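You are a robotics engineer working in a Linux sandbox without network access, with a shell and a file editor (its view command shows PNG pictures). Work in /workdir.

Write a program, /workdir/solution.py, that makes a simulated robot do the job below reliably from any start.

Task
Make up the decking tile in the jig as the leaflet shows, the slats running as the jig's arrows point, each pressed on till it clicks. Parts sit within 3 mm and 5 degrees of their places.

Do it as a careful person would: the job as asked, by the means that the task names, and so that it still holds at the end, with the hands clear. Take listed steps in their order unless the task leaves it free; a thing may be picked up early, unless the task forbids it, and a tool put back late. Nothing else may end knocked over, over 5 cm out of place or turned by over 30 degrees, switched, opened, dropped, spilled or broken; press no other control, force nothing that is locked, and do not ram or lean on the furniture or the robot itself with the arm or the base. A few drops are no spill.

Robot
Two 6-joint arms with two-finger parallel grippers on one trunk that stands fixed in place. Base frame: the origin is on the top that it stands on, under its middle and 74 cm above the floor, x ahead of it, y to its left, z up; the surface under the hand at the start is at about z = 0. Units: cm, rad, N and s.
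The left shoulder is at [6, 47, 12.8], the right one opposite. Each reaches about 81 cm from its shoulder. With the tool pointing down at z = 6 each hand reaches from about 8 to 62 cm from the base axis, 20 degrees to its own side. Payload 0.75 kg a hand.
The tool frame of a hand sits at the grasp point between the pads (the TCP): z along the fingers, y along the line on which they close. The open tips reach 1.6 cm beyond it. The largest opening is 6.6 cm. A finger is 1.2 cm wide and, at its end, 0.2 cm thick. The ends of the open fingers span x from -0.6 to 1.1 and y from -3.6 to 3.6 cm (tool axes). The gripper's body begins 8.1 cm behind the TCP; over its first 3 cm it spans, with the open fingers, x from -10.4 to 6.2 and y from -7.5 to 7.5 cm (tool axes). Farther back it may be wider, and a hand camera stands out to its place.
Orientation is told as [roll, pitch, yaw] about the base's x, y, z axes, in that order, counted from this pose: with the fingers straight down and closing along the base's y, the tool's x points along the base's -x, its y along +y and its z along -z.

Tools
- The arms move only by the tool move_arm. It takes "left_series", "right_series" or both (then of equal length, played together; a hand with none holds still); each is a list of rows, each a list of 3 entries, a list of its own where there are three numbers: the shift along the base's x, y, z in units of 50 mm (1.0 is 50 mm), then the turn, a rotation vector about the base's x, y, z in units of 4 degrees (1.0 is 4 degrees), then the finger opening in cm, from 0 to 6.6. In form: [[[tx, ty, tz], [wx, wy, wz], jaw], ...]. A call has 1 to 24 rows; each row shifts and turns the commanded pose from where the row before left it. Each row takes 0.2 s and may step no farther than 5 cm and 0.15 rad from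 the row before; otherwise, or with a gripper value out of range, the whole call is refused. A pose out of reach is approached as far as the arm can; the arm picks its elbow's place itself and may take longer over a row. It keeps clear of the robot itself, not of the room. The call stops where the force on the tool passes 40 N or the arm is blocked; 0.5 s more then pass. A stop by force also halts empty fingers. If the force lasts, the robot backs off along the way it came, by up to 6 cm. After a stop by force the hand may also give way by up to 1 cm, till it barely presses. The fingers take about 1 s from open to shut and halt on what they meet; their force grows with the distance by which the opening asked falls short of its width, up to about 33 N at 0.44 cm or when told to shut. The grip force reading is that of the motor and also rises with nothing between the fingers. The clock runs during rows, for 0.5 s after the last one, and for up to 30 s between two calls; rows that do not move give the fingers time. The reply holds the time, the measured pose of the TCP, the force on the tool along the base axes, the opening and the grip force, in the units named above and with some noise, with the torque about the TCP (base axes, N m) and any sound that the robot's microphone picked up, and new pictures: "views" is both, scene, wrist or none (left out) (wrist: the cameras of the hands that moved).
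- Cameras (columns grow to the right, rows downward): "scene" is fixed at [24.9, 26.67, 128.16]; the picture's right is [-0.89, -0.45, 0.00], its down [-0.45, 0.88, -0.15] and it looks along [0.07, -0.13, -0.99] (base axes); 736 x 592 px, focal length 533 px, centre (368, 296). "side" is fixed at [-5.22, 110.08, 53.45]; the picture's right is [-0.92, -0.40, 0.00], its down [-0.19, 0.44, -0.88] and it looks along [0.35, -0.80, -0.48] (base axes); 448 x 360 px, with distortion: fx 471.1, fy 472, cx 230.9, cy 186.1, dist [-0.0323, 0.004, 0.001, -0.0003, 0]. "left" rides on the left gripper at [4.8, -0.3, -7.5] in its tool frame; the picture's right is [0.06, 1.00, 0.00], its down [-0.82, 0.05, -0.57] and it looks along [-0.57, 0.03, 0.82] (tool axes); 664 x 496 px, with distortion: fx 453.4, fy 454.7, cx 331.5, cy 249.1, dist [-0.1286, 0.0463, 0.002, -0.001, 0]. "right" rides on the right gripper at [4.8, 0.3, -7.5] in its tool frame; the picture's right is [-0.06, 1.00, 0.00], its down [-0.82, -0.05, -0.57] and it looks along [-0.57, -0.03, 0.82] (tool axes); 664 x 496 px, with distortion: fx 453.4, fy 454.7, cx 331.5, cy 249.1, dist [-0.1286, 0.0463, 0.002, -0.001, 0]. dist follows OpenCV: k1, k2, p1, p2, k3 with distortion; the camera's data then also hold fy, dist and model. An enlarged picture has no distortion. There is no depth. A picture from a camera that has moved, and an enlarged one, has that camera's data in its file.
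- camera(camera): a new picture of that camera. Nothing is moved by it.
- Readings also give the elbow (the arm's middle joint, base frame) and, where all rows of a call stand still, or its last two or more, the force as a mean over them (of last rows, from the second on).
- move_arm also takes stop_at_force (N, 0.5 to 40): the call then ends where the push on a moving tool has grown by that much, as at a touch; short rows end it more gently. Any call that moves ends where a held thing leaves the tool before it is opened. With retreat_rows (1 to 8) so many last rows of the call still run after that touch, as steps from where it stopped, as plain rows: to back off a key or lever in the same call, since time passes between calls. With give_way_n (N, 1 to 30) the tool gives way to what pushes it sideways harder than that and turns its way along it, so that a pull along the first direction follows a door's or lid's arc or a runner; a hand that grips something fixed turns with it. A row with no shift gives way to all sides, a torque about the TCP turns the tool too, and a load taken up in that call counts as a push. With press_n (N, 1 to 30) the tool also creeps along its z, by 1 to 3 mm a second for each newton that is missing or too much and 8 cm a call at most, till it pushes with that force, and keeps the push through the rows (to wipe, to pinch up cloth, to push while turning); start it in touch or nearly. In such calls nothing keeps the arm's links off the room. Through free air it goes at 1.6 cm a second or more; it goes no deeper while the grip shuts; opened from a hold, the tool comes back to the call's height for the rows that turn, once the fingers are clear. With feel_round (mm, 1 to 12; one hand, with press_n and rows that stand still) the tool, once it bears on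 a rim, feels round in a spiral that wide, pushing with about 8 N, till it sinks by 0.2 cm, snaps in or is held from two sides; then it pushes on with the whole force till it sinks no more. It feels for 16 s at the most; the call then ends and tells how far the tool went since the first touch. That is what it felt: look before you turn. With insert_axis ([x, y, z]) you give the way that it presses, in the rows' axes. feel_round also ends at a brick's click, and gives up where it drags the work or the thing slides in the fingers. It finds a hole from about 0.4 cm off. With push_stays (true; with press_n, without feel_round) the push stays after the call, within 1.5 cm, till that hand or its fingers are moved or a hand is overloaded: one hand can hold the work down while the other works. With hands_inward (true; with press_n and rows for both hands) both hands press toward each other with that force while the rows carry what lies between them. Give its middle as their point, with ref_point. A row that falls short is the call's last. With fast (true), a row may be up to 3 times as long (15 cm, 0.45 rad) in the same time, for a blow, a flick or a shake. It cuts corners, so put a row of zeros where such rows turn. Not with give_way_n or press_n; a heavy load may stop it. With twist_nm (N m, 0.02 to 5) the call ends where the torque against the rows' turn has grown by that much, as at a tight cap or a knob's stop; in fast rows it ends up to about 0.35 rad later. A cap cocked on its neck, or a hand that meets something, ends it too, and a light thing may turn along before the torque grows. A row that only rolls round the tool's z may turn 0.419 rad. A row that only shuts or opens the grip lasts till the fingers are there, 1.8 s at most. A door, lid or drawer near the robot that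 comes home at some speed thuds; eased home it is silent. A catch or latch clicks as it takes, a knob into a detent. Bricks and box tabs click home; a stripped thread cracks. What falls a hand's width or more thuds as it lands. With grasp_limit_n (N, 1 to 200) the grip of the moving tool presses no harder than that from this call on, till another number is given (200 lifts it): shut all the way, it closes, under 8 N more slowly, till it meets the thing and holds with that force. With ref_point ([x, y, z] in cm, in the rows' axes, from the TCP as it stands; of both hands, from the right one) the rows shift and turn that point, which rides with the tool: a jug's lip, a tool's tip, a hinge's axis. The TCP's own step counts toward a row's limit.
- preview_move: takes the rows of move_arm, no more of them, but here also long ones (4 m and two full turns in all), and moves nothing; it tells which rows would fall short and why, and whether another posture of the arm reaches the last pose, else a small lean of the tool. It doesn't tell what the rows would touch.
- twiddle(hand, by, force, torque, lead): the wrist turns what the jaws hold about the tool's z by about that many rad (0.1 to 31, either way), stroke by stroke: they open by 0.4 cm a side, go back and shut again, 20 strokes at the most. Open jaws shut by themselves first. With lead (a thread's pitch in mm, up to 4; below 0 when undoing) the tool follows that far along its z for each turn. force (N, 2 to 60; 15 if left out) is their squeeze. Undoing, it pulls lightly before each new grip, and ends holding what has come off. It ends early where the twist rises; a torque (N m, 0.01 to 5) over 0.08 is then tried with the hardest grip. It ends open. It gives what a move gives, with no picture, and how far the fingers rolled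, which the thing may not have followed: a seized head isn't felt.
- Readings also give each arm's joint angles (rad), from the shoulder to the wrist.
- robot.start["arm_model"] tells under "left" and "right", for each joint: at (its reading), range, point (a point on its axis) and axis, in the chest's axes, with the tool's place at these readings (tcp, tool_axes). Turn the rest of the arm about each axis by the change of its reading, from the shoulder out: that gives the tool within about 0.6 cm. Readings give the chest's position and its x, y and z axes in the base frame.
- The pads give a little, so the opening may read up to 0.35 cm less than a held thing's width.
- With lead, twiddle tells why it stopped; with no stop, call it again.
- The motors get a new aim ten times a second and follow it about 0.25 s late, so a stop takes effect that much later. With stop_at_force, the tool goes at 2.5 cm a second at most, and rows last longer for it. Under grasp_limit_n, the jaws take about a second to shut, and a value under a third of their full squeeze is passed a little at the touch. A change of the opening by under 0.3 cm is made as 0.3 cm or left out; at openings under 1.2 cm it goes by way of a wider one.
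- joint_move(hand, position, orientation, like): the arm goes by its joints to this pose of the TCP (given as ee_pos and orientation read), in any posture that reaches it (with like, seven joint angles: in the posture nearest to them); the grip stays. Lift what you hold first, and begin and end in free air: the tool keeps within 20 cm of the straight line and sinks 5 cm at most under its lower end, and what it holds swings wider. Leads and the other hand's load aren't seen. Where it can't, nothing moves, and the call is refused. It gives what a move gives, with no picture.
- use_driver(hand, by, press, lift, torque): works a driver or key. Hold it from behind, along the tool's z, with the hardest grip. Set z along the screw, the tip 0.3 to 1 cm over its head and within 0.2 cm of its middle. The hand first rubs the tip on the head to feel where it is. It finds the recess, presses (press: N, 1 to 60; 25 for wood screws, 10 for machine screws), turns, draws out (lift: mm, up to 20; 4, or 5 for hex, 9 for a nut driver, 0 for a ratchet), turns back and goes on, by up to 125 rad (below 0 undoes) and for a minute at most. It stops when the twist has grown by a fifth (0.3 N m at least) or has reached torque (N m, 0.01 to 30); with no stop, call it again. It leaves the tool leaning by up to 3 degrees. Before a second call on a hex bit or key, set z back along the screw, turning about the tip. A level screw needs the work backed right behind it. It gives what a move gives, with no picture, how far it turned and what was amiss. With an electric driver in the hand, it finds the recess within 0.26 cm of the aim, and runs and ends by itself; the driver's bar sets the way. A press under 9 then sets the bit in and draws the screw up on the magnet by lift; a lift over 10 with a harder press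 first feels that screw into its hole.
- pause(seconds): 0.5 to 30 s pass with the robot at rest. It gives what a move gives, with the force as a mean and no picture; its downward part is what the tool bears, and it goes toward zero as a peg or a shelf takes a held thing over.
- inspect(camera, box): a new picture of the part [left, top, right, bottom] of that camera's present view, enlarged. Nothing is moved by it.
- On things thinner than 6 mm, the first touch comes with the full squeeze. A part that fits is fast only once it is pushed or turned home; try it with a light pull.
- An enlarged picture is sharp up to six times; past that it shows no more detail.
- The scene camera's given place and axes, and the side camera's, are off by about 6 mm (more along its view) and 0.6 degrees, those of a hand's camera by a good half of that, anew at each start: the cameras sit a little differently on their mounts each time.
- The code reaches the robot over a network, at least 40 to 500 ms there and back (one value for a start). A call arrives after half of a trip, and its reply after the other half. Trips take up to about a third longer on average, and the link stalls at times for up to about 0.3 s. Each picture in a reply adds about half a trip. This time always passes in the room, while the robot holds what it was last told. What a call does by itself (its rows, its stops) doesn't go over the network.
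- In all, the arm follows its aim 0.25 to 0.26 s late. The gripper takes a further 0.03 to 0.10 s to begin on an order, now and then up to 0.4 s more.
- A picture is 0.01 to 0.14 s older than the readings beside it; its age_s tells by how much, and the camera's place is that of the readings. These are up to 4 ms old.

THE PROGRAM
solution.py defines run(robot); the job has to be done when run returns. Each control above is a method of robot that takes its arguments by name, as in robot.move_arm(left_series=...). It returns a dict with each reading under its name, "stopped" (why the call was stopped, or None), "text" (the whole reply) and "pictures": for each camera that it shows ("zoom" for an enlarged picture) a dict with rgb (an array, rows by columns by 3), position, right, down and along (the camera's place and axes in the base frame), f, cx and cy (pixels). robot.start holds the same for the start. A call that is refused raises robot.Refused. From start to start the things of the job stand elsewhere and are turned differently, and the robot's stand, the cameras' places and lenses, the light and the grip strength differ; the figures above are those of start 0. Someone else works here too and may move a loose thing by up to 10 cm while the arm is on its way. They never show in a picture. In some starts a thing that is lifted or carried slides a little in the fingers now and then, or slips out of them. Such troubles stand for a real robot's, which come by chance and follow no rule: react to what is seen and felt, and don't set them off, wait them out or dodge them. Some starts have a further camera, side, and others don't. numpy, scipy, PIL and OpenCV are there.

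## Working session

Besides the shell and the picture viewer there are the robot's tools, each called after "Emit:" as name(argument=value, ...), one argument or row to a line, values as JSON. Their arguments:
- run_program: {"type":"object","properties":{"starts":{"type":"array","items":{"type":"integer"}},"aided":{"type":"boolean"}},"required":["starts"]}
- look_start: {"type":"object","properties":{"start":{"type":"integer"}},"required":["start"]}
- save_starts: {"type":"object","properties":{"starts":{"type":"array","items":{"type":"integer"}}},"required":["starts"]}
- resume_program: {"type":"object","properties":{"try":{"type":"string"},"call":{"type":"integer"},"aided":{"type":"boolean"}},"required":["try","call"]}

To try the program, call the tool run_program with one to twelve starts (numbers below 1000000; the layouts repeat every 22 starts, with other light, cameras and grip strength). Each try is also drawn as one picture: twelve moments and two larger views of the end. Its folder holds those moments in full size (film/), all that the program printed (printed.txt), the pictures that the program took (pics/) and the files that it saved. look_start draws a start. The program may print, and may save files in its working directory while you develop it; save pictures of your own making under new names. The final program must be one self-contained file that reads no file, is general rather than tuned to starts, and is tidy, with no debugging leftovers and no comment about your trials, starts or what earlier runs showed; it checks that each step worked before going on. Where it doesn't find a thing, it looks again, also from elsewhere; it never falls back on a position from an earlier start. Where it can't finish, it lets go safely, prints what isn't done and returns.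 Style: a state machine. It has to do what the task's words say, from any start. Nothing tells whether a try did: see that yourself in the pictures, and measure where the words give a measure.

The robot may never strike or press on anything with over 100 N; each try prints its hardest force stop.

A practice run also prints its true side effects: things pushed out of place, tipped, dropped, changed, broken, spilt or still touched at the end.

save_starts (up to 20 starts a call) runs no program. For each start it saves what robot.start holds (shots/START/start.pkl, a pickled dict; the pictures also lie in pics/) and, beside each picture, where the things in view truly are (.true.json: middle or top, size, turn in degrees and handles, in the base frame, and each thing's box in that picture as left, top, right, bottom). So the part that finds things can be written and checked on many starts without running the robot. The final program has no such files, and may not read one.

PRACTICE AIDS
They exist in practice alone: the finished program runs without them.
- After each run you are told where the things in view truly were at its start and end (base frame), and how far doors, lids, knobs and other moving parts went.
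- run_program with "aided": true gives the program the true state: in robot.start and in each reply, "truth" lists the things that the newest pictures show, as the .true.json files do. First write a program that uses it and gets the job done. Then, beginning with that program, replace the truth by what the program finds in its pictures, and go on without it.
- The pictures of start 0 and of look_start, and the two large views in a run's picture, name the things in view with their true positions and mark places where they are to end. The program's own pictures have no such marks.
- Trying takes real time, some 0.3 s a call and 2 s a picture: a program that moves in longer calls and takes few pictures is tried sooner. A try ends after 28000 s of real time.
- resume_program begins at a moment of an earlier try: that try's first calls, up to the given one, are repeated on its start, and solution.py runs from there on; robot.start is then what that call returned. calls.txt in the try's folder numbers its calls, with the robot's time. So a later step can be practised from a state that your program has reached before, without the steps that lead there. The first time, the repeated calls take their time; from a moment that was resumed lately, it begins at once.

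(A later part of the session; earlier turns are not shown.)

```bash
cd /workdir; cat src/50_arm.py src/70_world.py
```

```text
# ---------------------------------------------------------------- the arms

STILL = np.zeros(3), np.zeros(3)  # a row that neither shifts nor turns
WAIST_RANGE = -1.335, 1.125  # how far the trunk lets an arm turn inward and outward


class Chain:
    """Kinematics of one arm: waist, shoulder, elbow, forearm roll, wrist pitch, wrist roll."""

    def __init__(self, model, chest):
        points = np.array(model['point'])
        upper = points[3] - points[1]
        self.shoulder = np.array(chest) + points[1]
        self.upper = np.linalg.norm(upper)
        self.fore = np.linalg.norm(points[5] - points[3])
        self.hand = np.linalg.norm(model['tcp'] - points[5])
        forward = np.cross(model['axis'][1], (0, 0, 1))
        self.crook = np.arctan2(upper @ forward, upper[2]) - model['at'][1]
        self.low, self.high = np.array(model['range'])[[0, 1, 3, 4, 5, 6]].T
        self.low[4] = 0.12  # a wrist that gets straight flips over
        self.low[0], self.high[0] = sorted(np.sign(self.shoulder[1]) * np.array(WAIST_RANGE))

    def links(self, q):
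        """The places of the elbow and the wrist, and the tool's axes."""
        waist = rot_z(q[0])
        elbow = self.shoulder + self.upper * (waist @ rot_y(q[1] + self.crook))[:, 2]
        forearm = waist @ rot_y(q[1] + q[2])
        return elbow, elbow + self.fore * forearm[:, 2], forearm @ rot_z(q[3]) @ rot_y(q[4]) @ rot_z(q[5])

    def forward(self, q):
        _, wrist, axes = self.links(q)
        return frame(axes, wrist + self.hand * axes[:, 2])

    def wrist(self, T):
        """The wrist's place from the shoulder, for one pose of the tool or many."""
        return T[..., :3, 3] - self.hand * T[..., :3, 2] - self.shoulder

    def joints(self, T):
        x, y, z = np.moveaxis(self.wrist(T), -1, 0)
        a, b = self.upper, self.fore
        d = np.clip(np.sqrt(x * x + y * y + z * z), 1, a + b - 1e-6)
        waist, dip = np.arctan2(y, x), np.arctan2(np.hypot(x, y), z)
        upper = dip - np.arccos((a * a + d * d - b * b) / (2 * a * d)) - self.crook
        fore = dip + np.arccos((b * b + d * d - a * a) / (2 * b * d))
        c, s, cf, sf = np.cos(waist), np.sin(waist), np.cos(fore), np.sin(fore)
        forearm = np.stack([c * cf, s * cf, -sf, -s, c, 0 * c, c * sf, s * sf, cf], -1)
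        M = forearm.reshape(*d.shape, 3, 3) @ T[..., :3, :3]
        return np.stack([waist, upper, fore - upper, np.arctan2(M[..., 1, 2], M[..., 0, 2]),
                         np.arccos(np.clip(M[..., 2, 2], -1, 1)), np.arctan2(M[..., 2, 1], -M[..., 2, 0])], -1)

    def margins(self, T):
        """What is left of the reach (cm), of the joints' ranges (rad) and between forearm and mast (cm)."""
        wrist, q = self.wrist(T), self.joints(T)
        flat = wrist[..., :2]
        along = np.clip(flat @ -self.shoulder[:2] / np.square(flat).sum(-1), 0, 1)
        return (self.upper + self.fore - np.linalg.norm(wrist, axis=-1),
                (np.minimum(q - self.low, self.high - q) * (4, 1, 1, 1, 1, 1)).min(-1),
                np.linalg.norm(self.shoulder[:2] + along[..., None] * flat, axis=-1) - 8)

    def load(self, q):
        """In proportion to the weight that shoulder, elbow and wrist bear, about 1 when stretched."""
        elbow, wrist, axes = self.links(q)
        out = np.array([np.cos(q[0]), np.sin(q[0]), 0])
        a, b, c = (elbow - self.shoulder) @ out, (wrist - elbow) @ out, 9 * axes[:, 2] @ out
        return np.array([0, (2.2 * a + 1.5 * b + 0.9 * c) / 100, (1.5 * b + 0.9 * c) / 50, 0, c / 10, 0])


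class Arm:
    """One arm with its camera. Its state is what the readings miss: joint offsets, the joints'
    bending under load, a passing error of the tool's pose, and the camera's seat."""

    OFFSET, BEND, SLACK, MOUNT = slice(0, 6), slice(6, 12), slice(12, 18), slice(18, 24)
    SLACK_COV = spread(0.06, 0.06, 0.003, 0.003)
    JERK = np.array([1.5, 2.0, 2.5, 1.5, 1.7, 1.5]) * 1e-3  # scatter of a joint that breaks loose

    def __init__(self, robot, side, belief):
        self.robot, self.side, self.belief = robot, side, belief
        self.chain = Chain(robot.start['arm_model'][side], robot.start['chest position'])
        self.read(robot.start)
        self.seat = inverse(self.chain.forward(self.q)) @ View(robot.start['pictures'][side]).given_pose
        self.state = np.zeros(24)
        doubt = np.r_[0.012, 0.012, 0.018, 0.04, 0.04, 0.04, 0, 0.008, 0.01, 0, 0.012, 0,
                      np.sqrt(np.diag(self.SLACK_COV)), [0.3] * 3, [0.006] * 3]
        self.index = belief.enrol(self, np.diag(doubt ** 2))
        self.restart()
        self.aim = self.aim_for(self.q)
        self.jaw = FULL_OPEN
        self.looked_from = self.q
        self.clicked = False  # set by the sound of a click
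        self.pops = []  # where the tool was when something was heard to come loose

    def correct(self, step):
        self.state = self.state + step

    def read(self, reply):
        roll, pitch, yaw = reply[self.side + '_orientation']
        pose = frame(rot_z(yaw) @ rot_y(pitch) @ rot_x(roll) @ DOWN, reply[self.side + '_ee_pos'])
        self.q = self.chain.joints(pose)
        self.opening = reply[self.side + '_grip_width']
        self.reply = reply

    def error(self, q):
        return self.state[self.OFFSET] + self.state[self.BEND] * self.chain.load(q)

    def tool(self, q=None):
        """The tool's true pose at these readings."""
        q = self.q if q is None else q
        return nudge(self.chain.forward(q + self.error(q)), self.state[self.SLACK])

    def camera(self):
        return self.tool() @ nudge(self.seat, self.state[self.MOUNT])

    def solids(self):
        """Boxes round the links."""
        elbow, wrist, _ = self.chain.links(self.q)
        ends = [self.chain.shoulder * (1, 1, 0), self.chain.shoulder, elbow, wrist, self.tool()[:3, 3]]
        solids = []
        for a, b, half in zip(ends, ends[1:], (9, 7, 6, 9)):
            axes = np.linalg.svd((b - a)[None])[2].T
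            length = np.linalg.norm(b - a) / 2 + 3
            solids.append(move_solids(frame(axes, (a + b) / 2), box(-length, length, -half, half, -half, half)))
        return np.array(solids)

    def joints(self, T):
        """The readings at which the tool is truly at T."""
        q = self.chain.joints(T @ inverse(nudge(np.eye(4), self.state[self.SLACK])))
        return q - self.error(q)

    def send(self, rows, **options):
        """Play rows of (shift, turn); those beyond one call's length go first, without the options."""
        series = [[list(shift / 5), list(np.degrees(turn) / 4), self.jaw] for shift, turn in rows]
        short = False
        while series and not short:
            count = (len(series) - 1) % 24 + 1
            batch, series = series[:count], series[count:]
            self.read(self.robot.move_arm(**{self.side + '_series': batch}, **({} if series else options)))
            sounds = ' '.join(line for line in self.reply['text'].splitlines() if line.startswith('heard'))
            self.clicked |= 'snap' in sounds
            self.pops += [self.tool()] * ('pop' in sounds)
            short = bool(self.reply['stopped']) or 'out of reach' in self.reply['text']
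        if short:
            self.restart()
        return not short

    def restart(self):
        """The robot has changed the commanded pose itself: count on from where the arm is."""
        self.lead, self.goal, self.aim = np.zeros(6), self.q, self.q

    def aim_for(self, q):
        """The command that brings the joints to q: it makes up for their sag and their friction."""
        load = self.chain.load(q)[1]
        sag = np.array([0, 2 + 20 * load, 8, 0, 2, 0])
        friction = np.array([2, 1.5 + 15 * load, 7, 3, 4, 2.5])
        return q + (friction * self.lead - sag) * 1e-3

    def follow(self, path, rest=0, touching=False, **options):
        """Go through these readings, one per row.

        A move that ends in free air also tells how far the joints trail their aim.
        """
        rows = []
        for q in path:
            self.lead = np.where(np.abs(q - self.goal) > 2e-4, np.sign(q - self.goal), self.lead)
            aim = self.aim_for(q)
            A, B = self.chain.forward(self.aim), self.chain.forward(aim)
            shift, turn = B[:3, 3] - A[:3, 3], rotation_vector(B[:3, :3] @ A[:3, :3].T)
            parts = int(max(np.linalg.norm(shift) / 4.9, np.linalg.norm(turn) / 0.148)) + 1
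            rows += [(shift / parts, turn / parts)] * parts
            self.aim, self.goal = aim, q
        done = self.send(rows + [STILL] * rest, **options)
        if done and not touching:
            self.aim, self.goal = self.aim_for(self.q), self.q
        if self.jaw and 'left the tool' in (self.reply['stopped'] or ''):  # as it should: it was let go
            reached = np.linalg.norm(np.array(path) - self.q, axis=1).argmin()
            return self.follow(path[reached:], rest, touching, **options)
        return done

    def rows_between(self, a, b, step):
        """Readings from a to b, straight in joint space, at most step apart."""
        poses = [self.chain.forward(a + (b - a) * t) for t in np.linspace(0, 1, 5)]
        moves = np.array([difference(A, B) for A, B in zip(poses, poses[1:])])
        count = 4 * max(np.linalg.norm(moves[:, :3], axis=1).max() / step,
                        np.linalg.norm(moves[:, 3:], axis=1).max() / 0.125)
        return [a + (b - a) * t for t in np.linspace(0, 1, int(count) + 2)[1:]]

    def travel(self, stations, step=3.5, **options):
        path, before = [], self.q
        for q in stations:
            path += self.rows_between(before, q, step)
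            before = q
        return self.follow(path, **options)

    def line(self, T, step=1.0, **options):
        """Take the tool straight to T."""
        start = self.tool()
        move = difference(start, T)
        count = int(max(np.linalg.norm(move[:3]) / step, np.linalg.norm(move[3:]) / 0.1)) + 1
        return self.follow([self.joints(nudge(start, move * k / count)) for k in range(1, count + 1)],
                           **options)

    def settle(self, T, part, tolerance, tries=6):
        """Bring a frame that rides on the tool (part) to T, within the six tolerances.

        Joints stick and then jump, so each correction uses only those that promise a gain.
        """
        for attempt in range(tries + 1):
            miss = difference(T, self.tool() @ part) / tolerance
            if np.abs(miss).max() < 1 or attempt == tries:
                break
            rates = np.array([difference(T, self.tool(self.q + 1e-4 * axis) @ part) / tolerance - miss
                              for axis in np.eye(6)]).T / 1e-4
            options = []
            for used in itertools.product((False, True), repeat=6):
                if any(used):
                    A = rates * used
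                    step = -np.linalg.solve(A.T @ A + 100 * np.eye(6), A.T @ miss)
                    cost = np.square(miss + A @ step).sum() + np.square(A * self.JERK).sum()
                    options.append((cost, step))
            if not self.follow([self.q + min(options, key=lambda option: option[0])[1]]):
                break
        return np.abs(miss).max()

    def grip(self, opening, **options):
        self.jaw = float(np.clip(opening, 0, FULL_OPEN))
        return self.send([STILL], **options)

    def push_down(self, force, rows, **options):
        """Go down till the tool bears with this force, then ease off."""
        self.send([STILL] * rows, press_n=force, insert_axis=[0, 0, -1], **options)
        self.restart()

    def view(self):
        """The picture that came with the last move, or else a new one."""
        if self.side not in self.reply['pictures']:
            self.grip(self.jaw, views='wrist')
        view = View(self.reply['pictures'].pop(self.side))
        view.masks = move_solids(inverse(self.camera()) @ self.tool(), finger_solids(self.opening))
        keep = np.exp(-np.linalg.norm((self.q - self.looked_from) * (2, 2, 2, 1, 1, 0.5)) - 0.02)
        self.state[self.SLACK] *= keep
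        self.belief.fade(self.index[self.SLACK], keep)
        self.belief.loosen(self.index[self.SLACK], (1 - keep ** 2) * self.SLACK_COV)
        self.looked_from = self.q
        return view


# ---------------------------------------------------------------- what is known of the table

TABLE = (-8, 88, -78, 78)
FIXED = np.zeros((6, 6))
FLAT = spread(0.5, 0.02, 0.002, 0.05)  # doubt about a part that lies on the table
PERCHED = spread(0.7, 0.8, 0.12, 0.1)  # and about one that lies on something else


class Part(Body):
    """Its status is 'lost', 'loose', 'held', 'seated' (in the jig) or 'clicked' (one with its mat)."""

    def __init__(self, belief, kind):
        super().__init__(belief, kind.shape, np.eye(4), FIXED)
        self.kind, self.status, self.perched = kind, 'lost', False
        self.surcharge = np.zeros((2, len(kind.grips)))  # for each arm and grip, from failures
        self.place = None
        self.tone = None  # of its upper face in the scene picture
        self.pressed = False  # in vain, as it lies now
        self.strayed = False  # it was lost once, and may lie any way up

    def become(self, kind):
        if kind is not self.kind:
            self.kind, self.shape, self.surcharge = kind, kind.shape, np.zeros((2, len(kind.grips)))

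    def lies(self, pose, perched):
        self.status, self.perched = 'loose', perched
        self.put(pose, FIXED)

    def lose(self):
        self.status, self.strayed = 'lost', True
        self.put(self.pose, FIXED)
        self.become(self.kind.upright)

    def coincides(self, pose, distance):
        turn = wrap(heading(pose) - heading(self.pose), 2 * np.pi / self.kind.shape.symmetry)
        return apart(pose, self.pose) < distance and abs(turn) < 0.2


class Place:
    """Where a part belongs, on the jig or on a mat."""

    def __init__(self, kind, base, offset):
        self.kind, self.base, self.offset = kind, base, offset
        self.surcharge = np.zeros(2)  # for each arm, from failures

    @property
    def pose(self):
        return self.base.pose @ self.offset


class World:
    def __init__(self, robot):
        self.robot, self.belief = robot, Belief()
        self.arms = [Arm(robot, side, self.belief) for side in ('left', 'right')]
        self.camera = FixedCamera(self.belief, None, View(robot.start['pictures']['scene']).given_pose, FIXED)
        self.jig = Body(self.belief, jig_shape(), np.eye(4), FIXED)
        self.leaflet = Body(self.belief, leaflet_shape(), np.eye(4), FIXED)
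        self.fixtures = []  # the jig and the leaflet, once they are found
        self.parts = [Part(self.belief, kind) for kind in KINDS for _ in range(kind.count)]
        self.places = []  # those still to be filled
        self.tidy = None  # the scene as it looked after the latest place was filled

    def having(self, *status):
        return [part for part in self.parts if part.status in status]

    def standing(self):
        return self.fixtures + self.having('loose', 'seated')

    def terrain(self, margin=1.5, without=()):
        low = [body for body in self.standing() if body is not self.leaflet and body not in without]
        tall = [body for body in self.fixtures if body is self.leaflet]
        return Terrain([arm.chain.shoulder for arm in self.arms], low, tall, margin)

    def scene(self):
        return View(self.robot.camera(camera='scene')['pictures']['scene'])

    def fit(self, view, eye, bodies, least=0.6, seek=True):
        """Fit the bodies to the view. Returns how well they were found, or 0 with nothing changed."""
        saved = self.belief.save()
        others = [body for body in self.standing() + self.having('held')
                  if body not in bodies and (apart(body.pose, bodies[0].pose) < 30 or body is self.leaflet)]
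        share = fit(view, eye, bodies, others, seek)
        if share >= least:
            return share
        self.belief.restore(saved)
        return 0.0

    def refit(self, view, eye, body, pose, doubt, least=0.6, seek=True):
        """Fit one body afresh from this guess, and hold it fixed there."""
        body.put(pose, doubt)
        share = self.fit(view, eye, [body], least, seek)
        body.put(body.pose, FIXED)
        return share

    def find_fixture(self, view, eye, body, height, area, yaws=None):
        """Find the jig or the leaflet."""
        before = body.pose
        for _, pose in view.outlines(eye.camera(), body.shape, area, height, 0.6, yaws)[:3]:
            if self.refit(view, eye, body, pose, FLAT, 0.5):
                self.fixtures += [] if body in self.fixtures else [body]
                return True
        body.put(before, FIXED)
        return False

    def find_leaflet(self, view):
        if self.leaflet not in self.fixtures or not self.refit(view, self.camera, self.leaflet, self.leaflet.pose, FLAT, 0.5):
            self.find_fixture(view, self.camera, self.leaflet, 0, (30, 85, -45, 45), np.radians(np.arange(-40, 41, 2.5)))

    def read_arrows(self, view, eye):
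        """For each quarter of the jig the heading of its arrow, or None if one of them isn't clear."""
        brightness, arrows = np.log(view.rgb.mean(2) + 6), {}
        along, across = np.r_[-2.4:-0.8:0.2, 1:2.5:0.2], np.arange(-0.3, 0.31, 0.1)
        for i, j in CORNERS:
            lines = []
            for yaw in (0, np.pi / 2):
                camera = inverse(self.jig.pose @ level(i * ARROW_CENTRE, j * ARROW_CENTRE, 0, yaw)) @ eye.camera()
                lines.append(view.ground(brightness, camera, along, across, 0).min(1).mean())
            if not abs(lines[0] - lines[1]) > 0.15:
                return None
            arrows[i, j] = np.argmin(lines) * np.pi / 2
        return arrows

    def lay_out(self, arrows):
        self.jig.shape = jig_shape(arrows)
        self.places = [Place(JOINER, self.jig, level(0, 0, -POCKET_DEPTH))]
        self.places += [Place(MAT, self.jig, level(i * MAT_CENTRE, j * MAT_CENTRE, 0, yaw))
                        for (i, j), yaw in arrows.items()]

    def place_under(self, part):
        """The open place that the part lies in, if any."""
        kind = part.kind
        for place, turn in itertools.product(self.places, kind.turns):
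            miss = apply(inverse(place.pose @ turn) @ part.pose, kind.underside) - kind.underside
            if place.kind is kind and (np.abs(miss) < kind.leeway).all():
                return place
        return None

    def forget_play(self):
        """What sits in the jig has some play there, which is measured anew each time."""
        for part in self.having('seated'):
            part.put(part.place.pose, spread(0.06, 0.005, 0.001, 0.006))

    def fill(self, place, part):
        self.places.remove(place)
        part.place, self.tidy = place, None
        if place.base is self.jig:
            part.status = 'seated'
            part.put(place.pose, FIXED)
        else:
            part.status = 'clicked'
            part.put(place.pose, FIXED)
            place.base.shape = place.base.shape.joined(part.shape, place.offset)
        if part.kind is MAT:
            self.places += [Place(DARK if row else PALE, part, level(0, row * SLAT_PITCH, SLAT_SEAT))
                            for row in (-1, 0, 1)]

    def confirm(self, view):
        """Check in the scene picture that the parts on the table are still where they were."""
        for part in self.having('loose'):
            if not part.perched and not self.refit(view, self.camera, part, part.pose, FLAT / 4, 0.65, False):
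                part.lose()

    def try_as(self, view, eye, part, guess, doubt):
        """Fit a lost part from a level guess: (how well it was found, pose)."""
        return max(((self.refit(view, eye, part, guess @ level(0, 0, 0, turn), doubt, 0.4), part.pose)
                    for turn in ((0, np.pi / 2) if part.kind is MAT else (0,))), key=lambda trial: trial[0])

    def discover(self, view, eye, area, cell=0.4):
        """Look in this view for lost parts that lie clear on the table."""
        camera, terrain = eye.camera(), self.terrain()
        arms = move_solids(inverse(camera), np.concatenate([arm.solids() for arm in self.arms if arm is not eye]))
        if self.leaflet in self.fixtures:
            view.masks = np.concatenate([view.masks, move_solids(inverse(camera), self.leaflet.solids())])
        candidates = [(score, kind, pose) for kind in {part.kind for part in self.having('lost')}
                      for score, pose in view.outlines(camera, kind.shape, area, 0, cell)[:30] if score > 0.45]
        for _, kind, guess in sorted(candidates, key=lambda candidate: -candidate[0]):
            lost = [part for part in self.having('lost') if part.kind is kind]
            face = apply(guess, kind.shape.probes[:, 0])
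            if (not lost or np.mean(terrain.height(terrain.exact, face) > 0.5) > 0.1
                    or np.mean(hidden(apply(inverse(camera), face), arms)) > 0.7):
                continue
            part = min(lost, key=lambda part: apart(part.pose, guess))
            share, pose = self.try_as(view, eye, part, guess, FLAT)
            if share > 0.65:
                part.lies(pose, False)
                part.tone = view.tone_at(apply(inverse(camera), face)) if part.tone is None else part.tone
                terrain = self.terrain()

    def discover_fallen(self, view, part):
        """Look for a lost part on and against other things, by what is new in the scene picture."""
        camera, terrain, masks = self.camera.camera(), self.terrain(), view.masks
        known = np.concatenate([body.solids() for body in self.arms + self.having('loose')])
        view.masks = np.concatenate([masks, move_solids(inverse(camera), known)])
        finds = [(score * len(kind.shape.face()), kind, pose) for kind in (part.kind, part.kind.on_side) if kind
                 for score, pose in view.arrivals(self.tidy, part.tone, camera, kind.shape, TABLE, 2)[:1]]
        view.masks = masks
        if finds:
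            _, kind, guess = max(finds, key=lambda find: find[0])
            guess = along_sight(camera, guess, np.percentile(terrain.height(terrain.exact, apply(guess, kind.shape.face())), 75))
            part.become(kind)
            share, pose = self.try_as(view, self.camera, part, guess, PERCHED)
            part.lies(levelled(pose, max(pose[2, 3], 0)) if share > 0.6 else guess, True)

    def examine(self, view, eye, part):
        """Fit a loose part in a close view. One that has fallen may lean, or lie on its side or its back."""
        start = levelled(part.pose, part.pose[2, 3])
        part.put(part.pose, PERCHED if part.perched else FLAT)
        if not self.fit(view, eye, [part], 0.9 if part.perched or part.strayed else 0.6):
            merit, kind, pose = max(self.poises(view, eye, part, start), key=lambda trial: trial[0])
            if merit < 0.55:
                return False
            part.become(kind)
            part.perched = lean(pose) > 0.07 or pose[2, 3] > 0.5
            part.put(*((pose, PERCHED / 9) if part.perched else (levelled(pose, 0), FLAT)))
            if not self.fit(view, eye, [part], 0.55):
                return False
        if part.strayed and part.kind.on_back and view.shows_hole(inverse(part.pose) @ eye.camera()):
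            part.become(part.kind.on_back)
        return True

    def poises(self, view, eye, part, start):
        """Try the ways in which a part may lie near this level pose: (merit, kind, pose) of each."""
        side = part.kind.upright.on_side
        flat = part.kind.upright if part.kind is side else part.kind
        guesses = [(flat, roll, pitch) for roll in (0, -0.3, 0.3, -0.65, 0.65) for pitch in (0, -0.22, 0.22)]
        guesses += [(side, roll, 0) for roll in (0, -0.3, 0.3) if side]
        saved = self.belief.save()
        for kind, roll, pitch in guesses:
            pose = start @ frame(rot_y(pitch) @ rot_x(roll))
            part.shape = kind.shape
            part.put(raised(pose, max(-apply(pose, kind.underside)[:, 2].min(), 0)), PERCHED)
            share, pose = self.fit(view, eye, [part]), part.pose
            part.shape = part.kind.shape
            self.belief.restore(saved)
            sunk = max(-0.3 - apply(pose, kind.underside)[:, 2].min(), 0)
            yield share - sunk - 0.1 * lean(pose), kind, pose


def along_sight(camera, pose, height):
    """The pose, slid along the camera's line of sight to this height."""
    sight = camera[:3, 3] - pose[:3, 3]
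    return shifted(pose, sight * (height - pose[2, 3]) / sight[2])
```

```bash
cd /workdir; cat src/30_vision.py; cat dev/hooks.py dev/lib.py dev/brief.sh
```

```text
# ---------------------------------------------------------------- pictures and model fitting

def hue_of(tone):
    """Red, green and blue less their mean: nothing for what is grey or black."""
    return np.square(tone) - np.square(tone).mean(-1, keepdims=True)


class View:
    """A picture with its lens."""

    def __init__(self, picture):
        self.rgb = picture['rgb'].astype(np.float32)
        self.size = np.array(self.rgb.shape[1::-1])
        self.focal = np.array([picture['f'], picture.get('fy', picture['f'])])
        self.centre = np.array([picture['cx'], picture['cy']])
        self.lens = np.array(picture.get('dist', np.zeros(5)), float)
        u, _, v = np.linalg.svd(np.array([picture[k] for k in ('right', 'down', 'along')]).T)
        self.given_pose = frame(u @ v, picture['position'])
        self.tone = cv2.GaussianBlur(np.sqrt(self.rgb + 12), (0, 0), 0.8)
        self.masks = np.zeros((0, 6, 4))  # solids in the way, in the camera's frame

    def project(self, points):
        flat = np.clip(points[..., :2] / np.maximum(points[..., 2:], 1e-3), -1.5, 1.5)
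        x, y = flat[..., 0], flat[..., 1]
        r = x * x + y * y
        k1, k2, p1, p2, k3 = self.lens
        gain = 1 + r * (k1 + r * (k2 + r * k3))
        bent = np.stack([x * gain + 2 * p1 * x * y + p2 * (r + 2 * x * x),
                         y * gain + p1 * (r + 2 * y * y) + 2 * p2 * x * y], -1)
        return bent * self.focal + self.centre

    def shows(self, points, solids):
        """Which points (camera frame) are in the picture and behind none of the solids."""
        pixels = self.project(points)
        seen = (points[:, 2] > 2) & (pixels > 4).all(1) & (pixels < self.size - 5).all(1)
        seen[seen] = ~hidden(points[seen], solids)
        return seen

    def ground(self, values, camera, xs, ys, z):
        """An image of this view, resampled on a level grid at height z; NaN where it isn't seen."""
        grid = np.stack(np.broadcast_arrays(xs[:, None], ys, z), -1)
        points = apply(inverse(camera), grid).astype('f4')
        pixels = self.project(points).astype('f4')
        pixels[points[..., 2] < 2] = -9
        if len(self.masks):
            pixels[hidden(points.reshape(-1, 3), self.masks).reshape(points.shape[:2])] = -9
        return cv2.remap(values, pixels, None, cv2.INTER_LINEAR, borderValue=np.nan)

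    def sweep(self, image, camera, marks, judge, area, z, cell, yaws):
        """The level poses within area (x0, x1, y0, y1) that score best, as (score, pose).

        marks are groups of points, and judge scores a group from the image's values there.
        """
        pad = int(np.linalg.norm(marks[..., :2], axis=-1).max() / cell) + 2
        xs, ys = (np.arange(a / cell - pad, b / cell + pad) * cell for a, b in (area[:2], area[2:]))
        heights = np.round(marks[..., 2], 2)
        layers = {height: self.ground(image, camera, xs, ys, z + height) for height in np.unique(heights)}
        rows, columns = len(xs) - 2 * pad, len(ys) - 2 * pad
        scores = np.zeros((len(yaws), rows, columns), 'f4')
        for score, yaw in zip(scores, yaws):
            cells = np.rint((marks @ rot_z(yaw).T)[..., :2] / cell).astype(int) + pad
            for mark, levels in zip(cells, heights):
                score += judge(*(layers[height][i:i + rows, j:j + columns] for (i, j), height in zip(mark, levels)))
        scores = (scores * 2 + np.roll(scores, 1, 0) + np.roll(scores, -1, 0)) / (4 * len(marks))
        best = cv2.GaussianBlur(scores.max(0), (0, 0), 0.6)
        peaks = np.argwhere((best == cv2.dilate(best, np.ones((7, 7)))) & (best > 0.1))
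        found = [(scores[:, i, j].max(), level(xs[i + pad], ys[j + pad], z, yaws[scores[:, i, j].argmax()]))
                 for i, j in peaks]
        return sorted(found, key=lambda item: -item[0])

    def outlines(self, camera, shape, area, z, cell=0.4, yaws=None):
        """Where the shape stands out from what is round it."""
        def contrast(inside, above, below):
            return cv2.patchNaNs(np.clip(inside - np.fmin(above, below), -1, 1), 0.2)

        tint = cv2.GaussianBlur(np.log(self.rgb + 6) @ shape.tint, (0, 0), 0.7)
        return self.sweep(tint, camera, shape.probes, contrast, area, z, cell, shape.yaws() if yaws is None else yaws)

    def arrivals(self, earlier, tone, camera, shape, area, z):
        """Where the shape covers what has taken on this tone since an earlier view, and little of another tone."""
        changed = np.clip(np.linalg.norm(self.tone - earlier.tone, axis=-1) - 0.4, 0, 1)
        vivid = np.linalg.norm(hue_of(tone))
        unlike = np.hypot(np.linalg.norm(hue_of(self.tone) - hue_of(tone), axis=-1) / (12 + 0.35 * vivid),
                          (self.tone - tone).mean(2) / (1.7 + 0.025 * vivid))
        unlike = np.minimum(unlike / 1.6, 1).astype('f4')
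        return self.sweep(changed * (1 - unlike) - 0.5 * unlike ** 3, camera, shape.face()[:, None],
                          lambda value: cv2.patchNaNs(value.copy(), 0), area, z, 0.4, shape.yaws())

    def shows_hole(self, camera):
        """Whether a slat has a pin hole in its upper face; camera is in the slat's frame.

        A hole has a sharp rim all round, which a knot has not.
        """
        brightness, cell = np.log(self.tone.mean(2)), 0.07
        steps, turns = np.arange(-12, 13) * cell, np.arange(16) * np.pi / 8
        for x in (-PIN_SPAN, PIN_SPAN):
            patch = self.ground(brightness, camera, x + steps, steps, SLAT[2])
            outside, inside = (np.array([patch[i:i + 9, j:j + 9] for i, j in
                                         8 + np.rint(radius / cell * np.c_[np.cos(turns), np.sin(turns)]).astype(int)])
                               for radius in (0.56, 0.35))
            if (np.mean(outside - inside > 0.25, 0) > 0.7).any():
                return True
        return False

    def tone_at(self, points):
        """The typical tone at these points (camera frame)."""
        columns, rows = np.clip(self.project(points).astype(int), 0, self.size - 1).T
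        return np.median(self.tone[rows, columns], 0) if len(points) else np.zeros(3)

    def steps_across(self, pixels, normals, hues, reach):
        """The clearest colour steps on a line across each edge point: offsets and strengths.

        Where a hue is given, only those count that have it on their inner side.
        """
        offsets = np.arange(-reach - 2, reach + 5)
        tangents = normals[:, ::-1] * (-1, 1)
        strip = 0
        for along in np.linspace(-3, 3, 5):
            grid = (pixels + along * tangents)[:, None] + offsets[:, None] * normals[:, None]
            strip = strip + cv2.remap(self.tone, grid.astype('f4'), None, cv2.INTER_LINEAR,
                                      borderMode=cv2.BORDER_REPLICATE) / 5
        change = strip[:, 2:-2] - strip[:, :-4]
        step = np.sqrt(change.mean(2) ** 2 + 2 * change.var(2))
        a, b, c = step[:, :-2], step[:, 1:-1], step[:, 2:]
        place = offsets[2:-4] + 0.5 * (a - c) / np.minimum(a - 2 * b + c, -1e-6)
        strength = np.where((b >= a) & (b > c), np.tanh(np.maximum(b - 0.1, 0) / 0.45), 0)
        likeness = (np.einsum('nkc,nc->nk', hue_of(strip[:, 6:]), hues) + 80) / (np.square(hues).sum(1)[:, None] + 80)
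        strength *= np.clip((likeness - 0.2) / 0.25, 0, 1)
        best = np.argsort(-strength, 1)[:, :3 + reach // 4]
        return np.take_along_axis(place, best, 1), np.take_along_axis(strength, best, 1)


class Belief:
    """The joint covariance of all that is estimated: arms, cameras, the jig and the parts."""

    def __init__(self):
        self.cov = np.zeros((0, 0))
        self.members = []

    def enrol(self, member, cov):
        index = len(self.cov) + np.arange(len(cov))
        self.cov = np.pad(self.cov, (0, len(cov)))
        self.reset(index, cov)
        self.members.append(member)
        return index

    def reset(self, index, cov):
        self.fade(index, 0)
        self.loosen(index, cov)

    def fade(self, index, keep):
        self.cov[index] *= keep
        self.cov[:, index] *= keep

    def loosen(self, index, cov):
        self.cov[np.ix_(index, index)] += cov

    def correct(self, step):
        for member in self.members:
            if step[member.index].any():
                member.correct(step[member.index])

    def save(self):
        return self.cov.copy(), [member.state.copy() for member in self.members]

    def restore(self, saved):
        self.cov = saved[0].copy()
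        for member, state in zip(self.members, saved[1]):
            member.state = state.copy()


class Body:
    """A rigid thing. Its state is its pose: in the base frame, or in the tool frame of its holder."""

    def __init__(self, belief, shape, pose, cov):
        self.belief, self.shape = belief, shape
        self.state, self.holder = pose, None
        self.index = belief.enrol(self, cov)

    @property
    def pose(self):
        return self.holder.tool() @ self.state if self.holder else self.state

    def put(self, state, cov, holder=None):
        self.state, self.holder = state, holder
        self.belief.reset(self.index, cov)

    def correct(self, step):
        self.state = nudge(self.state, step)

    def solids(self):
        return move_solids(self.pose, self.shape.solids)


class FixedCamera(Body):
    def camera(self):
        return self.state


class Edges:
    """The visible edge points of some bodies, and how they move across their edges with the state."""

    def __init__(self, view, eye, bodies, others):
        to_camera = inverse(eye.camera())
        solids = np.concatenate(
            [view.masks] + [move_solids(to_camera, body.solids()) for body in bodies + others])
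        eye_rates = self.rates(eye, bodies)
        first_edge = bodies[0].pose[:3, :3] @ bodies[0].shape.directions[0]
        columns = []
        for number, body in enumerate(bodies):
            T, shape = to_camera @ body.pose, body.shape
            seen = view.shows(apply(T, shape.points), solids)
            points = shape.points[seen]
            pixels = view.project(apply(T, points))
            flow = np.stack([view.project(apply(T, points + 1e-3 * axis)) - pixels
                             for axis in np.eye(3)], -1) / 1e-3
            tangents = np.einsum('nik,nk->ni', flow, shape.directions[seen])
            scale = np.linalg.norm(tangents, axis=1) + 1e-9
            normals = tangents[:, ::-1] * (1, -1) / scale[:, None]
            across = np.einsum('ni,nik->nk', normals, flow)
            own = np.c_[across, np.cross(points, across)]
            rates = np.zeros((len(points), len(body.belief.cov)))
            rates[:, body.index] = own
            rates[:, eye.index] = own @ eye_rates[number]
            share = np.minimum(scale * shape.length[seen] / 8, 1)
            crowd = np.bincount(shape.edge[seen], share)[shape.edge[seen]]
            lengthwise = np.abs(shape.directions[seen] @ body.pose[:3, :3].T @ first_edge) > 0.7
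            face = apply(T, shape.probes[:, 0])
            hues = np.outer(shape.edge[seen] < shape.outline, hue_of(view.tone_at(face[view.shows(face, solids)])))
            columns.append((pixels, normals, hues, rates, share, share / (0.5 + 0.12 * crowd), lengthwise))
        self.pixels, self.normals, self.hues, self.rates, self.share, self.weight, self.lengthwise = (
            np.concatenate(column) for column in zip(*columns))

    @staticmethod
    def rates(eye, bodies):
        """For each body, how its pose before the camera changes with the eye's state."""
        def poses():
            to_camera = inverse(eye.camera())
            return [to_camera @ body.pose for body in bodies]

        state, before, columns = eye.state.copy(), poses(), []
        for step in 1e-4 * np.eye(len(eye.index)):
            eye.correct(step)
            columns.append([difference(a, b) / 1e-4 for a, b in zip(before, poses())])
            eye.state = state.copy()
        return np.transpose(columns, (1, 2, 0))


def nearest_steps(places, strengths, expected, width):
    """For each expected offset, the step that suits it best and how well."""
    fit = strengths * np.exp(-0.5 * np.square((places - expected[..., None]) / width))
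    best = fit.argmax(-1)
    return places[np.arange(len(places)), best], fit.max(-1)


def search(view, edges, cov, tries=2500):
    """The likeliest state step, sought from many guesses across the whole uncertainty."""
    values, vectors = np.linalg.eigh(cov)
    root = vectors * np.sqrt(np.maximum(values, 0))
    pick = slice(None, None, 1 + len(edges.share) // 450)
    share, motion = edges.share[pick], edges.rates[pick] @ root
    _, sizes, modes = np.linalg.svd(motion / np.sqrt(len(share)), full_matrices=False)
    modes = modes[:max(1, min(12, (sizes > 0.15).sum()))]
    motion = motion @ modes.T
    doubt = np.sqrt(np.square(motion).sum(1).mean())
    reach = int(np.clip(3.2 * doubt + 5, 8, 110))
    places, strengths = view.steps_across(edges.pixels[pick], edges.normals[pick], edges.hues[pick], reach)
    rng = np.random.default_rng(len(share))
    guesses = rng.normal(size=(tries, len(modes))) * rng.uniform(0.3, 1.4, (tries, 1))
    guesses[0] = 0
    rows, grid = np.arange(len(share)), np.arange(-reach, reach + 1.0)[:, None]
    widths = np.geomspace(np.clip(doubt / 3, 2.5, 9), 1.3, 5)
    for width, keep in zip(widths, (250, 120, 60, 30, 15)):
        target, fit = nearest_steps(places, strengths, np.repeat(grid, len(share), 1), width)
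        for stage in range(4):
            cell = np.clip(np.rint(guesses @ motion.T).astype(int), -reach, reach) + reach
            score = (fit[cell, rows] * share).sum(1) - 0.6 * np.square(guesses).sum(1)
            order = np.argsort(-score)[:keep]
            guesses, cell = guesses[order], cell[order]
            if stage < 3:
                pull = (fit[cell, rows] * share / (2 * width ** 2))[..., None] * motion
                normal = pull.transpose(0, 2, 1) @ motion + np.eye(len(modes))
                guesses = np.linalg.solve(normal, pull.transpose(0, 2, 1) @ target[cell, rows][..., None])[..., 0]
    return root @ modes.T @ guesses[0]


def fit(view, eye, bodies, others, seek):
    """Update the belief from the edges of the bodies; others only hide them. seek begins with a search.

    Returns the share of the edges that was found, lengthwise or crosswise, whichever is less.
    """
    belief = bodies[0].belief
    total = np.zeros(len(belief.cov))
    for narrowing in (1, 0.08) if seek else ():
        edges = Edges(view, eye, bodies, others)
        if len(edges.share) < 8:
            return 0.0
        step = search(view, edges, narrowing * belief.cov)
        belief.correct(step)
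        total += step
    for widths in ((3, 2.2, 1.6), (1.5, 1.2, 1.2)):
        edges = Edges(view, eye, bodies, others)
        if len(edges.share) < 8:
            return 0.0
        places, strengths = view.steps_across(edges.pixels, edges.normals, edges.hues, 8)
        step = np.zeros(len(total))
        for width in widths:
            target, match = nearest_steps(places, strengths, edges.rates @ step, width)
            pull = edges.rates.T * (match * edges.weight)
            information = pull @ edges.rates
            cov = np.linalg.solve(np.eye(len(total)) + belief.cov @ information, belief.cov)
            step = cov @ (pull @ target + information @ total) - total
        belief.correct(step)
        total += step
    belief.cov = (cov + cov.T) / 2
    found = np.bincount(edges.lengthwise, np.minimum(match / 0.5, 1) * edges.share, 2)
    return (found / np.maximum(np.bincount(edges.lengthwise, edges.share, 2), 2)).min()
"""development wrapper: logs to log.txt, overlays ovNNN.jpg, checkpoints ckCALL.pkl (before SURVEY/PLAN)"""
import os; os.environ['OMP_NUM_THREADS']=os.environ['OPENBLAS_NUM_THREADS']='1'
import lib, traceback
from lib import *
cv2.setNumThreads(1)
LOG=open('log.txt','w'); N={'ov':0,'call':0}
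def log(*a): print(*a,file=LOG,flush=True)
class Rec:
    def __init__(s,robot,n=0): s._r=robot; s.n=n; s.start=robot.start; s.Refused=robot.Refused; s.last={}
    def __getattr__(s,name):
        f=getattr(s._r,name)
        def call(**k):
            t=time.time(); r=f(**k); s.n+=1; s.last=r; N['call']+=time.time()-t
            odd=[l for l in r.get('text','').splitlines() if l.startswith('heard') or 'reach' in l or 'went since' in l]
            if odd or r.get('stopped'): log('    #%d'%s.n,(r.get('stopped') or '').replace('; the commanded pose is now the measured one',''),*odd)
            return r
        return call
def name(w,b): return b.kind.name.split()[0]+str(w.parts.index(b))+('' if b.kind is b.kind.upright else 'BACK' if b.kind is b.kind.upright.on_back else 'SIDE') if b in w.parts else 'jig' if b is w.jig else 'leaf' if b is w.leaflet else 'fing'
_fit=lib.fit
def fit_(view,eye,bodies,others,seek):
    w=N['job'].world; T0=inverse(eye.camera())@bodies[0].pose
    r=_fit(view,eye,bodies,others,seek); d=mm(difference(T0,inverse(eye.camera())@bodies[0].pose))
    if (eye is not w.camera or r<.65) and not N.get('quiet'):
        N['ov']+=1; cv2.imwrite('ov%03d.jpg'%N['ov'],overlay(view,eye,bodies,others)[...,::-1])
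        log('    ov%d #%d'%(N['ov'],w.robot.n),'scene' if eye is w.camera else '',name(w,bodies[0]),'' if seek else 'tight','%.2f'%r,fmt(d))
    return r
lib.fit=fit_
_settle=Arm.settle
def settle(s,T,part,tol,*a):
    n=s.robot.n; m=_settle(s,T,part,tol,*a); log('    settle %.1f in %d'%(m,s.robot.n-n),fmt(mm(difference(T,s.tool()@part)))); return m
Arm.settle=settle
_grip=Arm.grip
def grip(s,o,**k):
    j=N['job']
    if j.part is not None and j.part.status=='held' and o>0: log('    release at',inhand(j),truly(j),'F',s.reply[s.side+'_wrist_force'],'held',s.opening,*(['mat',fmt(mm(difference(j.place.base.place.pose,j.place.base.pose))[[0,1,5]])] if j.place and j.place.base is not j.world.jig else []))
    r=_grip(s,o,**k); log('    grip',o,'->',s.opening); return r
Arm.grip=grip
_push=Arm.push_down
def push(s,*a,**k):
    j=N['job']; r=_push(s,*a,**k)
    if j.part.status=='held': log('    felt to',inhand(j),s.clicked)
    else: log('    pressed',a[0],fmt(10*apply(inverse(j.place.pose)@s.tool(),TIP)),s.reply[s.side+'_wrist_force'],s.clicked)
    return r
Arm.push_down=push
def inhand(j):
    if j.place is None and j.spot is None: return ''
    D=j.goal(); f=rot_z(heading(j.arm.tool()@frame(DOWN))); d=difference(D,j.part.pose); R=f.T@D[:3,:3]
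    return fmt(mm(np.r_[R@d[:3],R@d[3:]]))
def truly(j):
    e=true_error(j)
    return '' if e is None else 'TRUE'+fmt(e)
_line_up=Job.line_up
def line_up(s,h,slack):
    return _line_up(s,h,slack)
Job.line_up=line_up
_check=Job.check
def check(s):
    return _check(s)
Job.check=check
_gr=Job.grip
def jgrip(s):
    N['pick']=s.robot.n; return _gr(s)
Job.grip=jgrip
def keep(j,name,h): save_state(j.robot,(j,h),name)
_under=World.place_under
def under(s,part):
    r=_under(s,part)
    if N['state'] is State.CHECK: log('    lies',inhand(N['job']),truly(N['job']),'OK' if r else 'NOT')
    return r
World.place_under=under
_stroke=Planner.stroke
def stroke(s,pose,*a):
    r=_stroke(s,pose,*a)
    log('  >> push',fmt(show(pose)),*([r[0].side,'pitch',pitch(r[1]),'yaw',round(np.degrees(heading(r[1]@frame(DOWN)))),'from',fmt(apply(r[1],TIP)),'to',fmt(apply(r[2],TIP))] if r else ['NONE']))
    return r
Planner.stroke=stroke
_poises=World.poises
def poises(s,*a):
    N['quiet']=1; r=list(_poises(s,*a)); N['quiet']=0
    log('    poises',*['%.2f%s'%(m,'S' if k is k.upright.on_side else '')+fmt(show(p)) for m,k,p in sorted(r,key=lambda t:-t[0])[:3]])
    if max(t[0] for t in r)<.8: save_state(s.robot,(N['job'],a[0]),'po%d.pkl'%s.robot.n)
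    return r
World.poises=poises
_carry=Job.carry
def carry(j):
    rng=N['rng']; p,a=j.part,j.arm
    if rng.random()>=N['drop']*(1 if p.kind in (PALE,DARK) else .5) or p.kind is not p.kind.upright or N.get('last') is p: return _carry(j)
    N['last']=p; g=inverse(p.state); w=j.world
    pose=j.planner.deliver(a,g,p.pose,0)[0][1]; hull=np.vstack([BODY_HULL,finger_hull(4),apply(p.state,p.kind.underside)])
    st=w.terrain().route(a,raised(pose,p.kind.hover)@g,hull)
    if not st: return _carry(j)
    d=np.array([np.abs((a.tool(q)@p.state)[:2,3]-w.jig.pose[:2,3]).max() for q in st]); k=rng.choice(len(st),p=(lambda x:x/x.sum())(np.where(d<19,1,.25)))
    a.travel(st[:k+1]); roll=0
    if p.kind in (PALE,DARK) and rng.random()<N['roll']:
        roll=rng.choice([-1,1])*rng.uniform(.7,1.2); T=raised(p.pose,2.5)@frame(rot_x(roll))@g
        if np.isfinite(w.terrain().strain(a,T[None],0)[0]): a.line(raised(a.tool(),2.5)); a.travel([a.joints(T)])
        else: roll=0
    log('  >> DROP',name(w,p),fmt(show(p.pose))); a.grip(6.6); a.line(backed_off(a.tool(),3))
    return j.dropped()
Job.carry=carry
def pitch(G): return round(np.degrees(np.arccos(-G[2,2])))*(1 if G[2,0]>0 else -1)
def run(robot,resume=None,stop=None,first=None,odd=2,drop=0,roll=.5):
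    N.update(drop=drop,roll=roll,rng=np.random.default_rng(sum(map(ord,os.getcwd()))))
    R=Rec(robot); t0=time.time()
    if resume: job,state,R.n=load_state(R,resume); state=State[first or state]
    else: job,state=Job(R),State.FIND_JIG
    N['job']=job; w=job.world
    while state is not State.DONE:
        if state in (State.SURVEY,State.PLAN):
            for a in w.arms: a.reply={**a.reply,'pictures':{}}
            save_state(R,(job,state.name,R.n),'ck%d%s.pkl'%(R.n,state.name[0]))
            if (stop and stop(job,state)) or odd<=0: break
        log(state.name,'#%d t=%d call=%d sim=%d'%(R.n,time.time()-t0,N['call'],max(a.reply['time_s'] for a in w.arms)))
        before=N['state']=state
        try: state=job.step(state)
        except Exception: log(traceback.format_exc()); raise
        if before is State.CALIBRATE: log('  jig',show(w.jig.pose),*['\n  '+a.side+fmt(a.state[:12]*1e3)+fmt(mm(a.state[18:])) for a in w.arms])
        if before is State.SURVEY and w.having('lost'): log('  LOST',[name(w,p) for p in w.having('lost')])
        if before is State.PLAN and state is State.APPROACH:
            G=job.part.kind.grips[job.number]; log('  ==',name(w,job.part),fmt(show(job.part.pose)),job.arm.side,'pitch',pitch(G),'off',fmt(apply(G,TIP)),'PERCHED' if job.part.perched else '')
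        if before is State.GRIP and state is State.CARRY: log('    in hand',fmt(mm(difference(inverse(job.part.kind.grips[job.number]),job.part.state@job.turn))))
        if before is State.CARRY and state.name in ('SEAT','SET_DOWN'): log('    to',fmt(show(job.goal())))
        if (before.name,state.name) in {('APPROACH','SURVEY'),('GRIP','SURVEY'),('CARRY','SURVEY'),('SEAT','SURVEY'),('CHECK','PLAN'),('PRESS','PLAN'),('GRIP','PLAN')} or state.name in ('SEARCH','PUT_BACK') or (before.name in('CHECK','SET_DOWN') and job.part.status=='lost'):
            log('  !!',before.name,'->',state.name); print('!!',before.name,state.name,R.n); odd-=1
    print('moves',job.moves,'calls',R.n,'real',int(time.time()-t0))
import glob,sys,pickle,time,os
for _f in sorted(glob.glob('/workdir/src/*.py')): exec(compile(open(_f).read(),_f,'exec'))
np.set_printoptions(precision=2,suppress=True,linewidth=200)
def overlay(view,eye,bodies,others=(),g=.65):
    im=(255*(view.rgb/255.)**g).astype('u1'); e=Edges(view,eye,list(bodies),list(others))
    if len(e.pixels):
        pl,st=view.steps_across(e.pixels,e.normals,e.hues,8); _,m=nearest_steps(pl,st,np.zeros(len(pl)),1.2)
        for u,k in zip(e.pixels,m): cv2.circle(im,(int(u[0]*8),int(u[1]*8)),8,(0,255,0) if k>.25 else (255,0,255),-1,cv2.LINE_AA,3)
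    return im
def montage(ims,nc,sc,name='/workdir/tmp/a.png'):
    ims=[cv2.resize(i,(int(664*sc),int(496*sc)),interpolation=cv2.INTER_AREA) for i in ims]
    while len(ims)%nc: ims.append(ims[0]*0)
    cv2.imwrite(name,np.vstack([np.hstack(ims[k:k+nc]) for k in range(0,len(ims),nc)])[...,::-1])
ARROWS={(1,1):0,(-1,-1):0,(1,-1):np.pi/2,(-1,1):np.pi/2}
def mm(d): return np.round(np.r_[d[:3]*10,np.degrees(d[3:])],1)
def show(T): return np.round(np.r_[T[:3,3],np.degrees([heading(T),lean(T)])],2)
def fmt(a): return '['+' '.join('%g'%x for x in np.round(a,1)+0.)+']'
def save_state(robot,obj,name):
    class P(pickle.Pickler):
        def persistent_id(s,o):
            if o is robot: return 'robot'
            if isinstance(o,Kind): return o.name+('' if o is o.upright else '/on_back' if o is o.upright.on_back else '/on_side')
            if isinstance(o,Planner): return 'planner'
    with open(name,'wb') as f: P(f).dump(obj)
def load_state(robot,name):
    class U(pickle.Unpickler):
        def persistent_load(s,i): return {'robot':robot,'planner':None,**{k.name:k for k in KINDS},**{k.name+'/'+v:getattr(k,v) for k in (PALE,DARK) for v in ('on_back','on_side')}}[i]
    return U(open(name,'rb')).load()

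NAMES={'joiner':'corner joiner','mat':'tile mat','pale slat':'pale slat','dark slat':'dark slat'}
def true_pose(truth,body):
    k=body.kind; c=apply(body.pose,(0,0,1.1 if k is MAT else .9)); c=[(np.linalg.norm(t['centre']-c),t) for t in truth if t['name']==NAMES[k.name]]
    if not c: return None
    d,t=min(c,key=lambda o:o[0])
    if d>2.5: return None
    yaw=heading(body.pose)+wrap(np.radians(t['yaw'])-heading(body.pose),2*np.pi/k.shape.symmetry)
    return level(*t['centre'][:2],t['centre'][2]-(1.1 if k is MAT else .9),yaw)
def true_error(j):
    tr=j.arm.reply.get('truth')
    if not tr or j.place is None or j.place.base is j.world.jig: return None
    if isinstance(tr,dict): tr=tr['things']
    A,B=true_pose(tr,j.place.base),true_pose(tr,j.part)
    if A is None or B is None: return None
    D=A@j.place.offset@j.turn; d=difference(D,B); R=rot_z(heading(j.arm.tool()@frame(DOWN))).T@D[:3,:3]
    return np.r_[10*R@d[:3],np.degrees(d[5])]
#!/bin/bash
grep -E "==|>>|release|lies|pressed|felt|!!|to \[|LOST|Trace|Error|stop|reach" /workdir/runs/$1/log.txt | cut -c1-170
```

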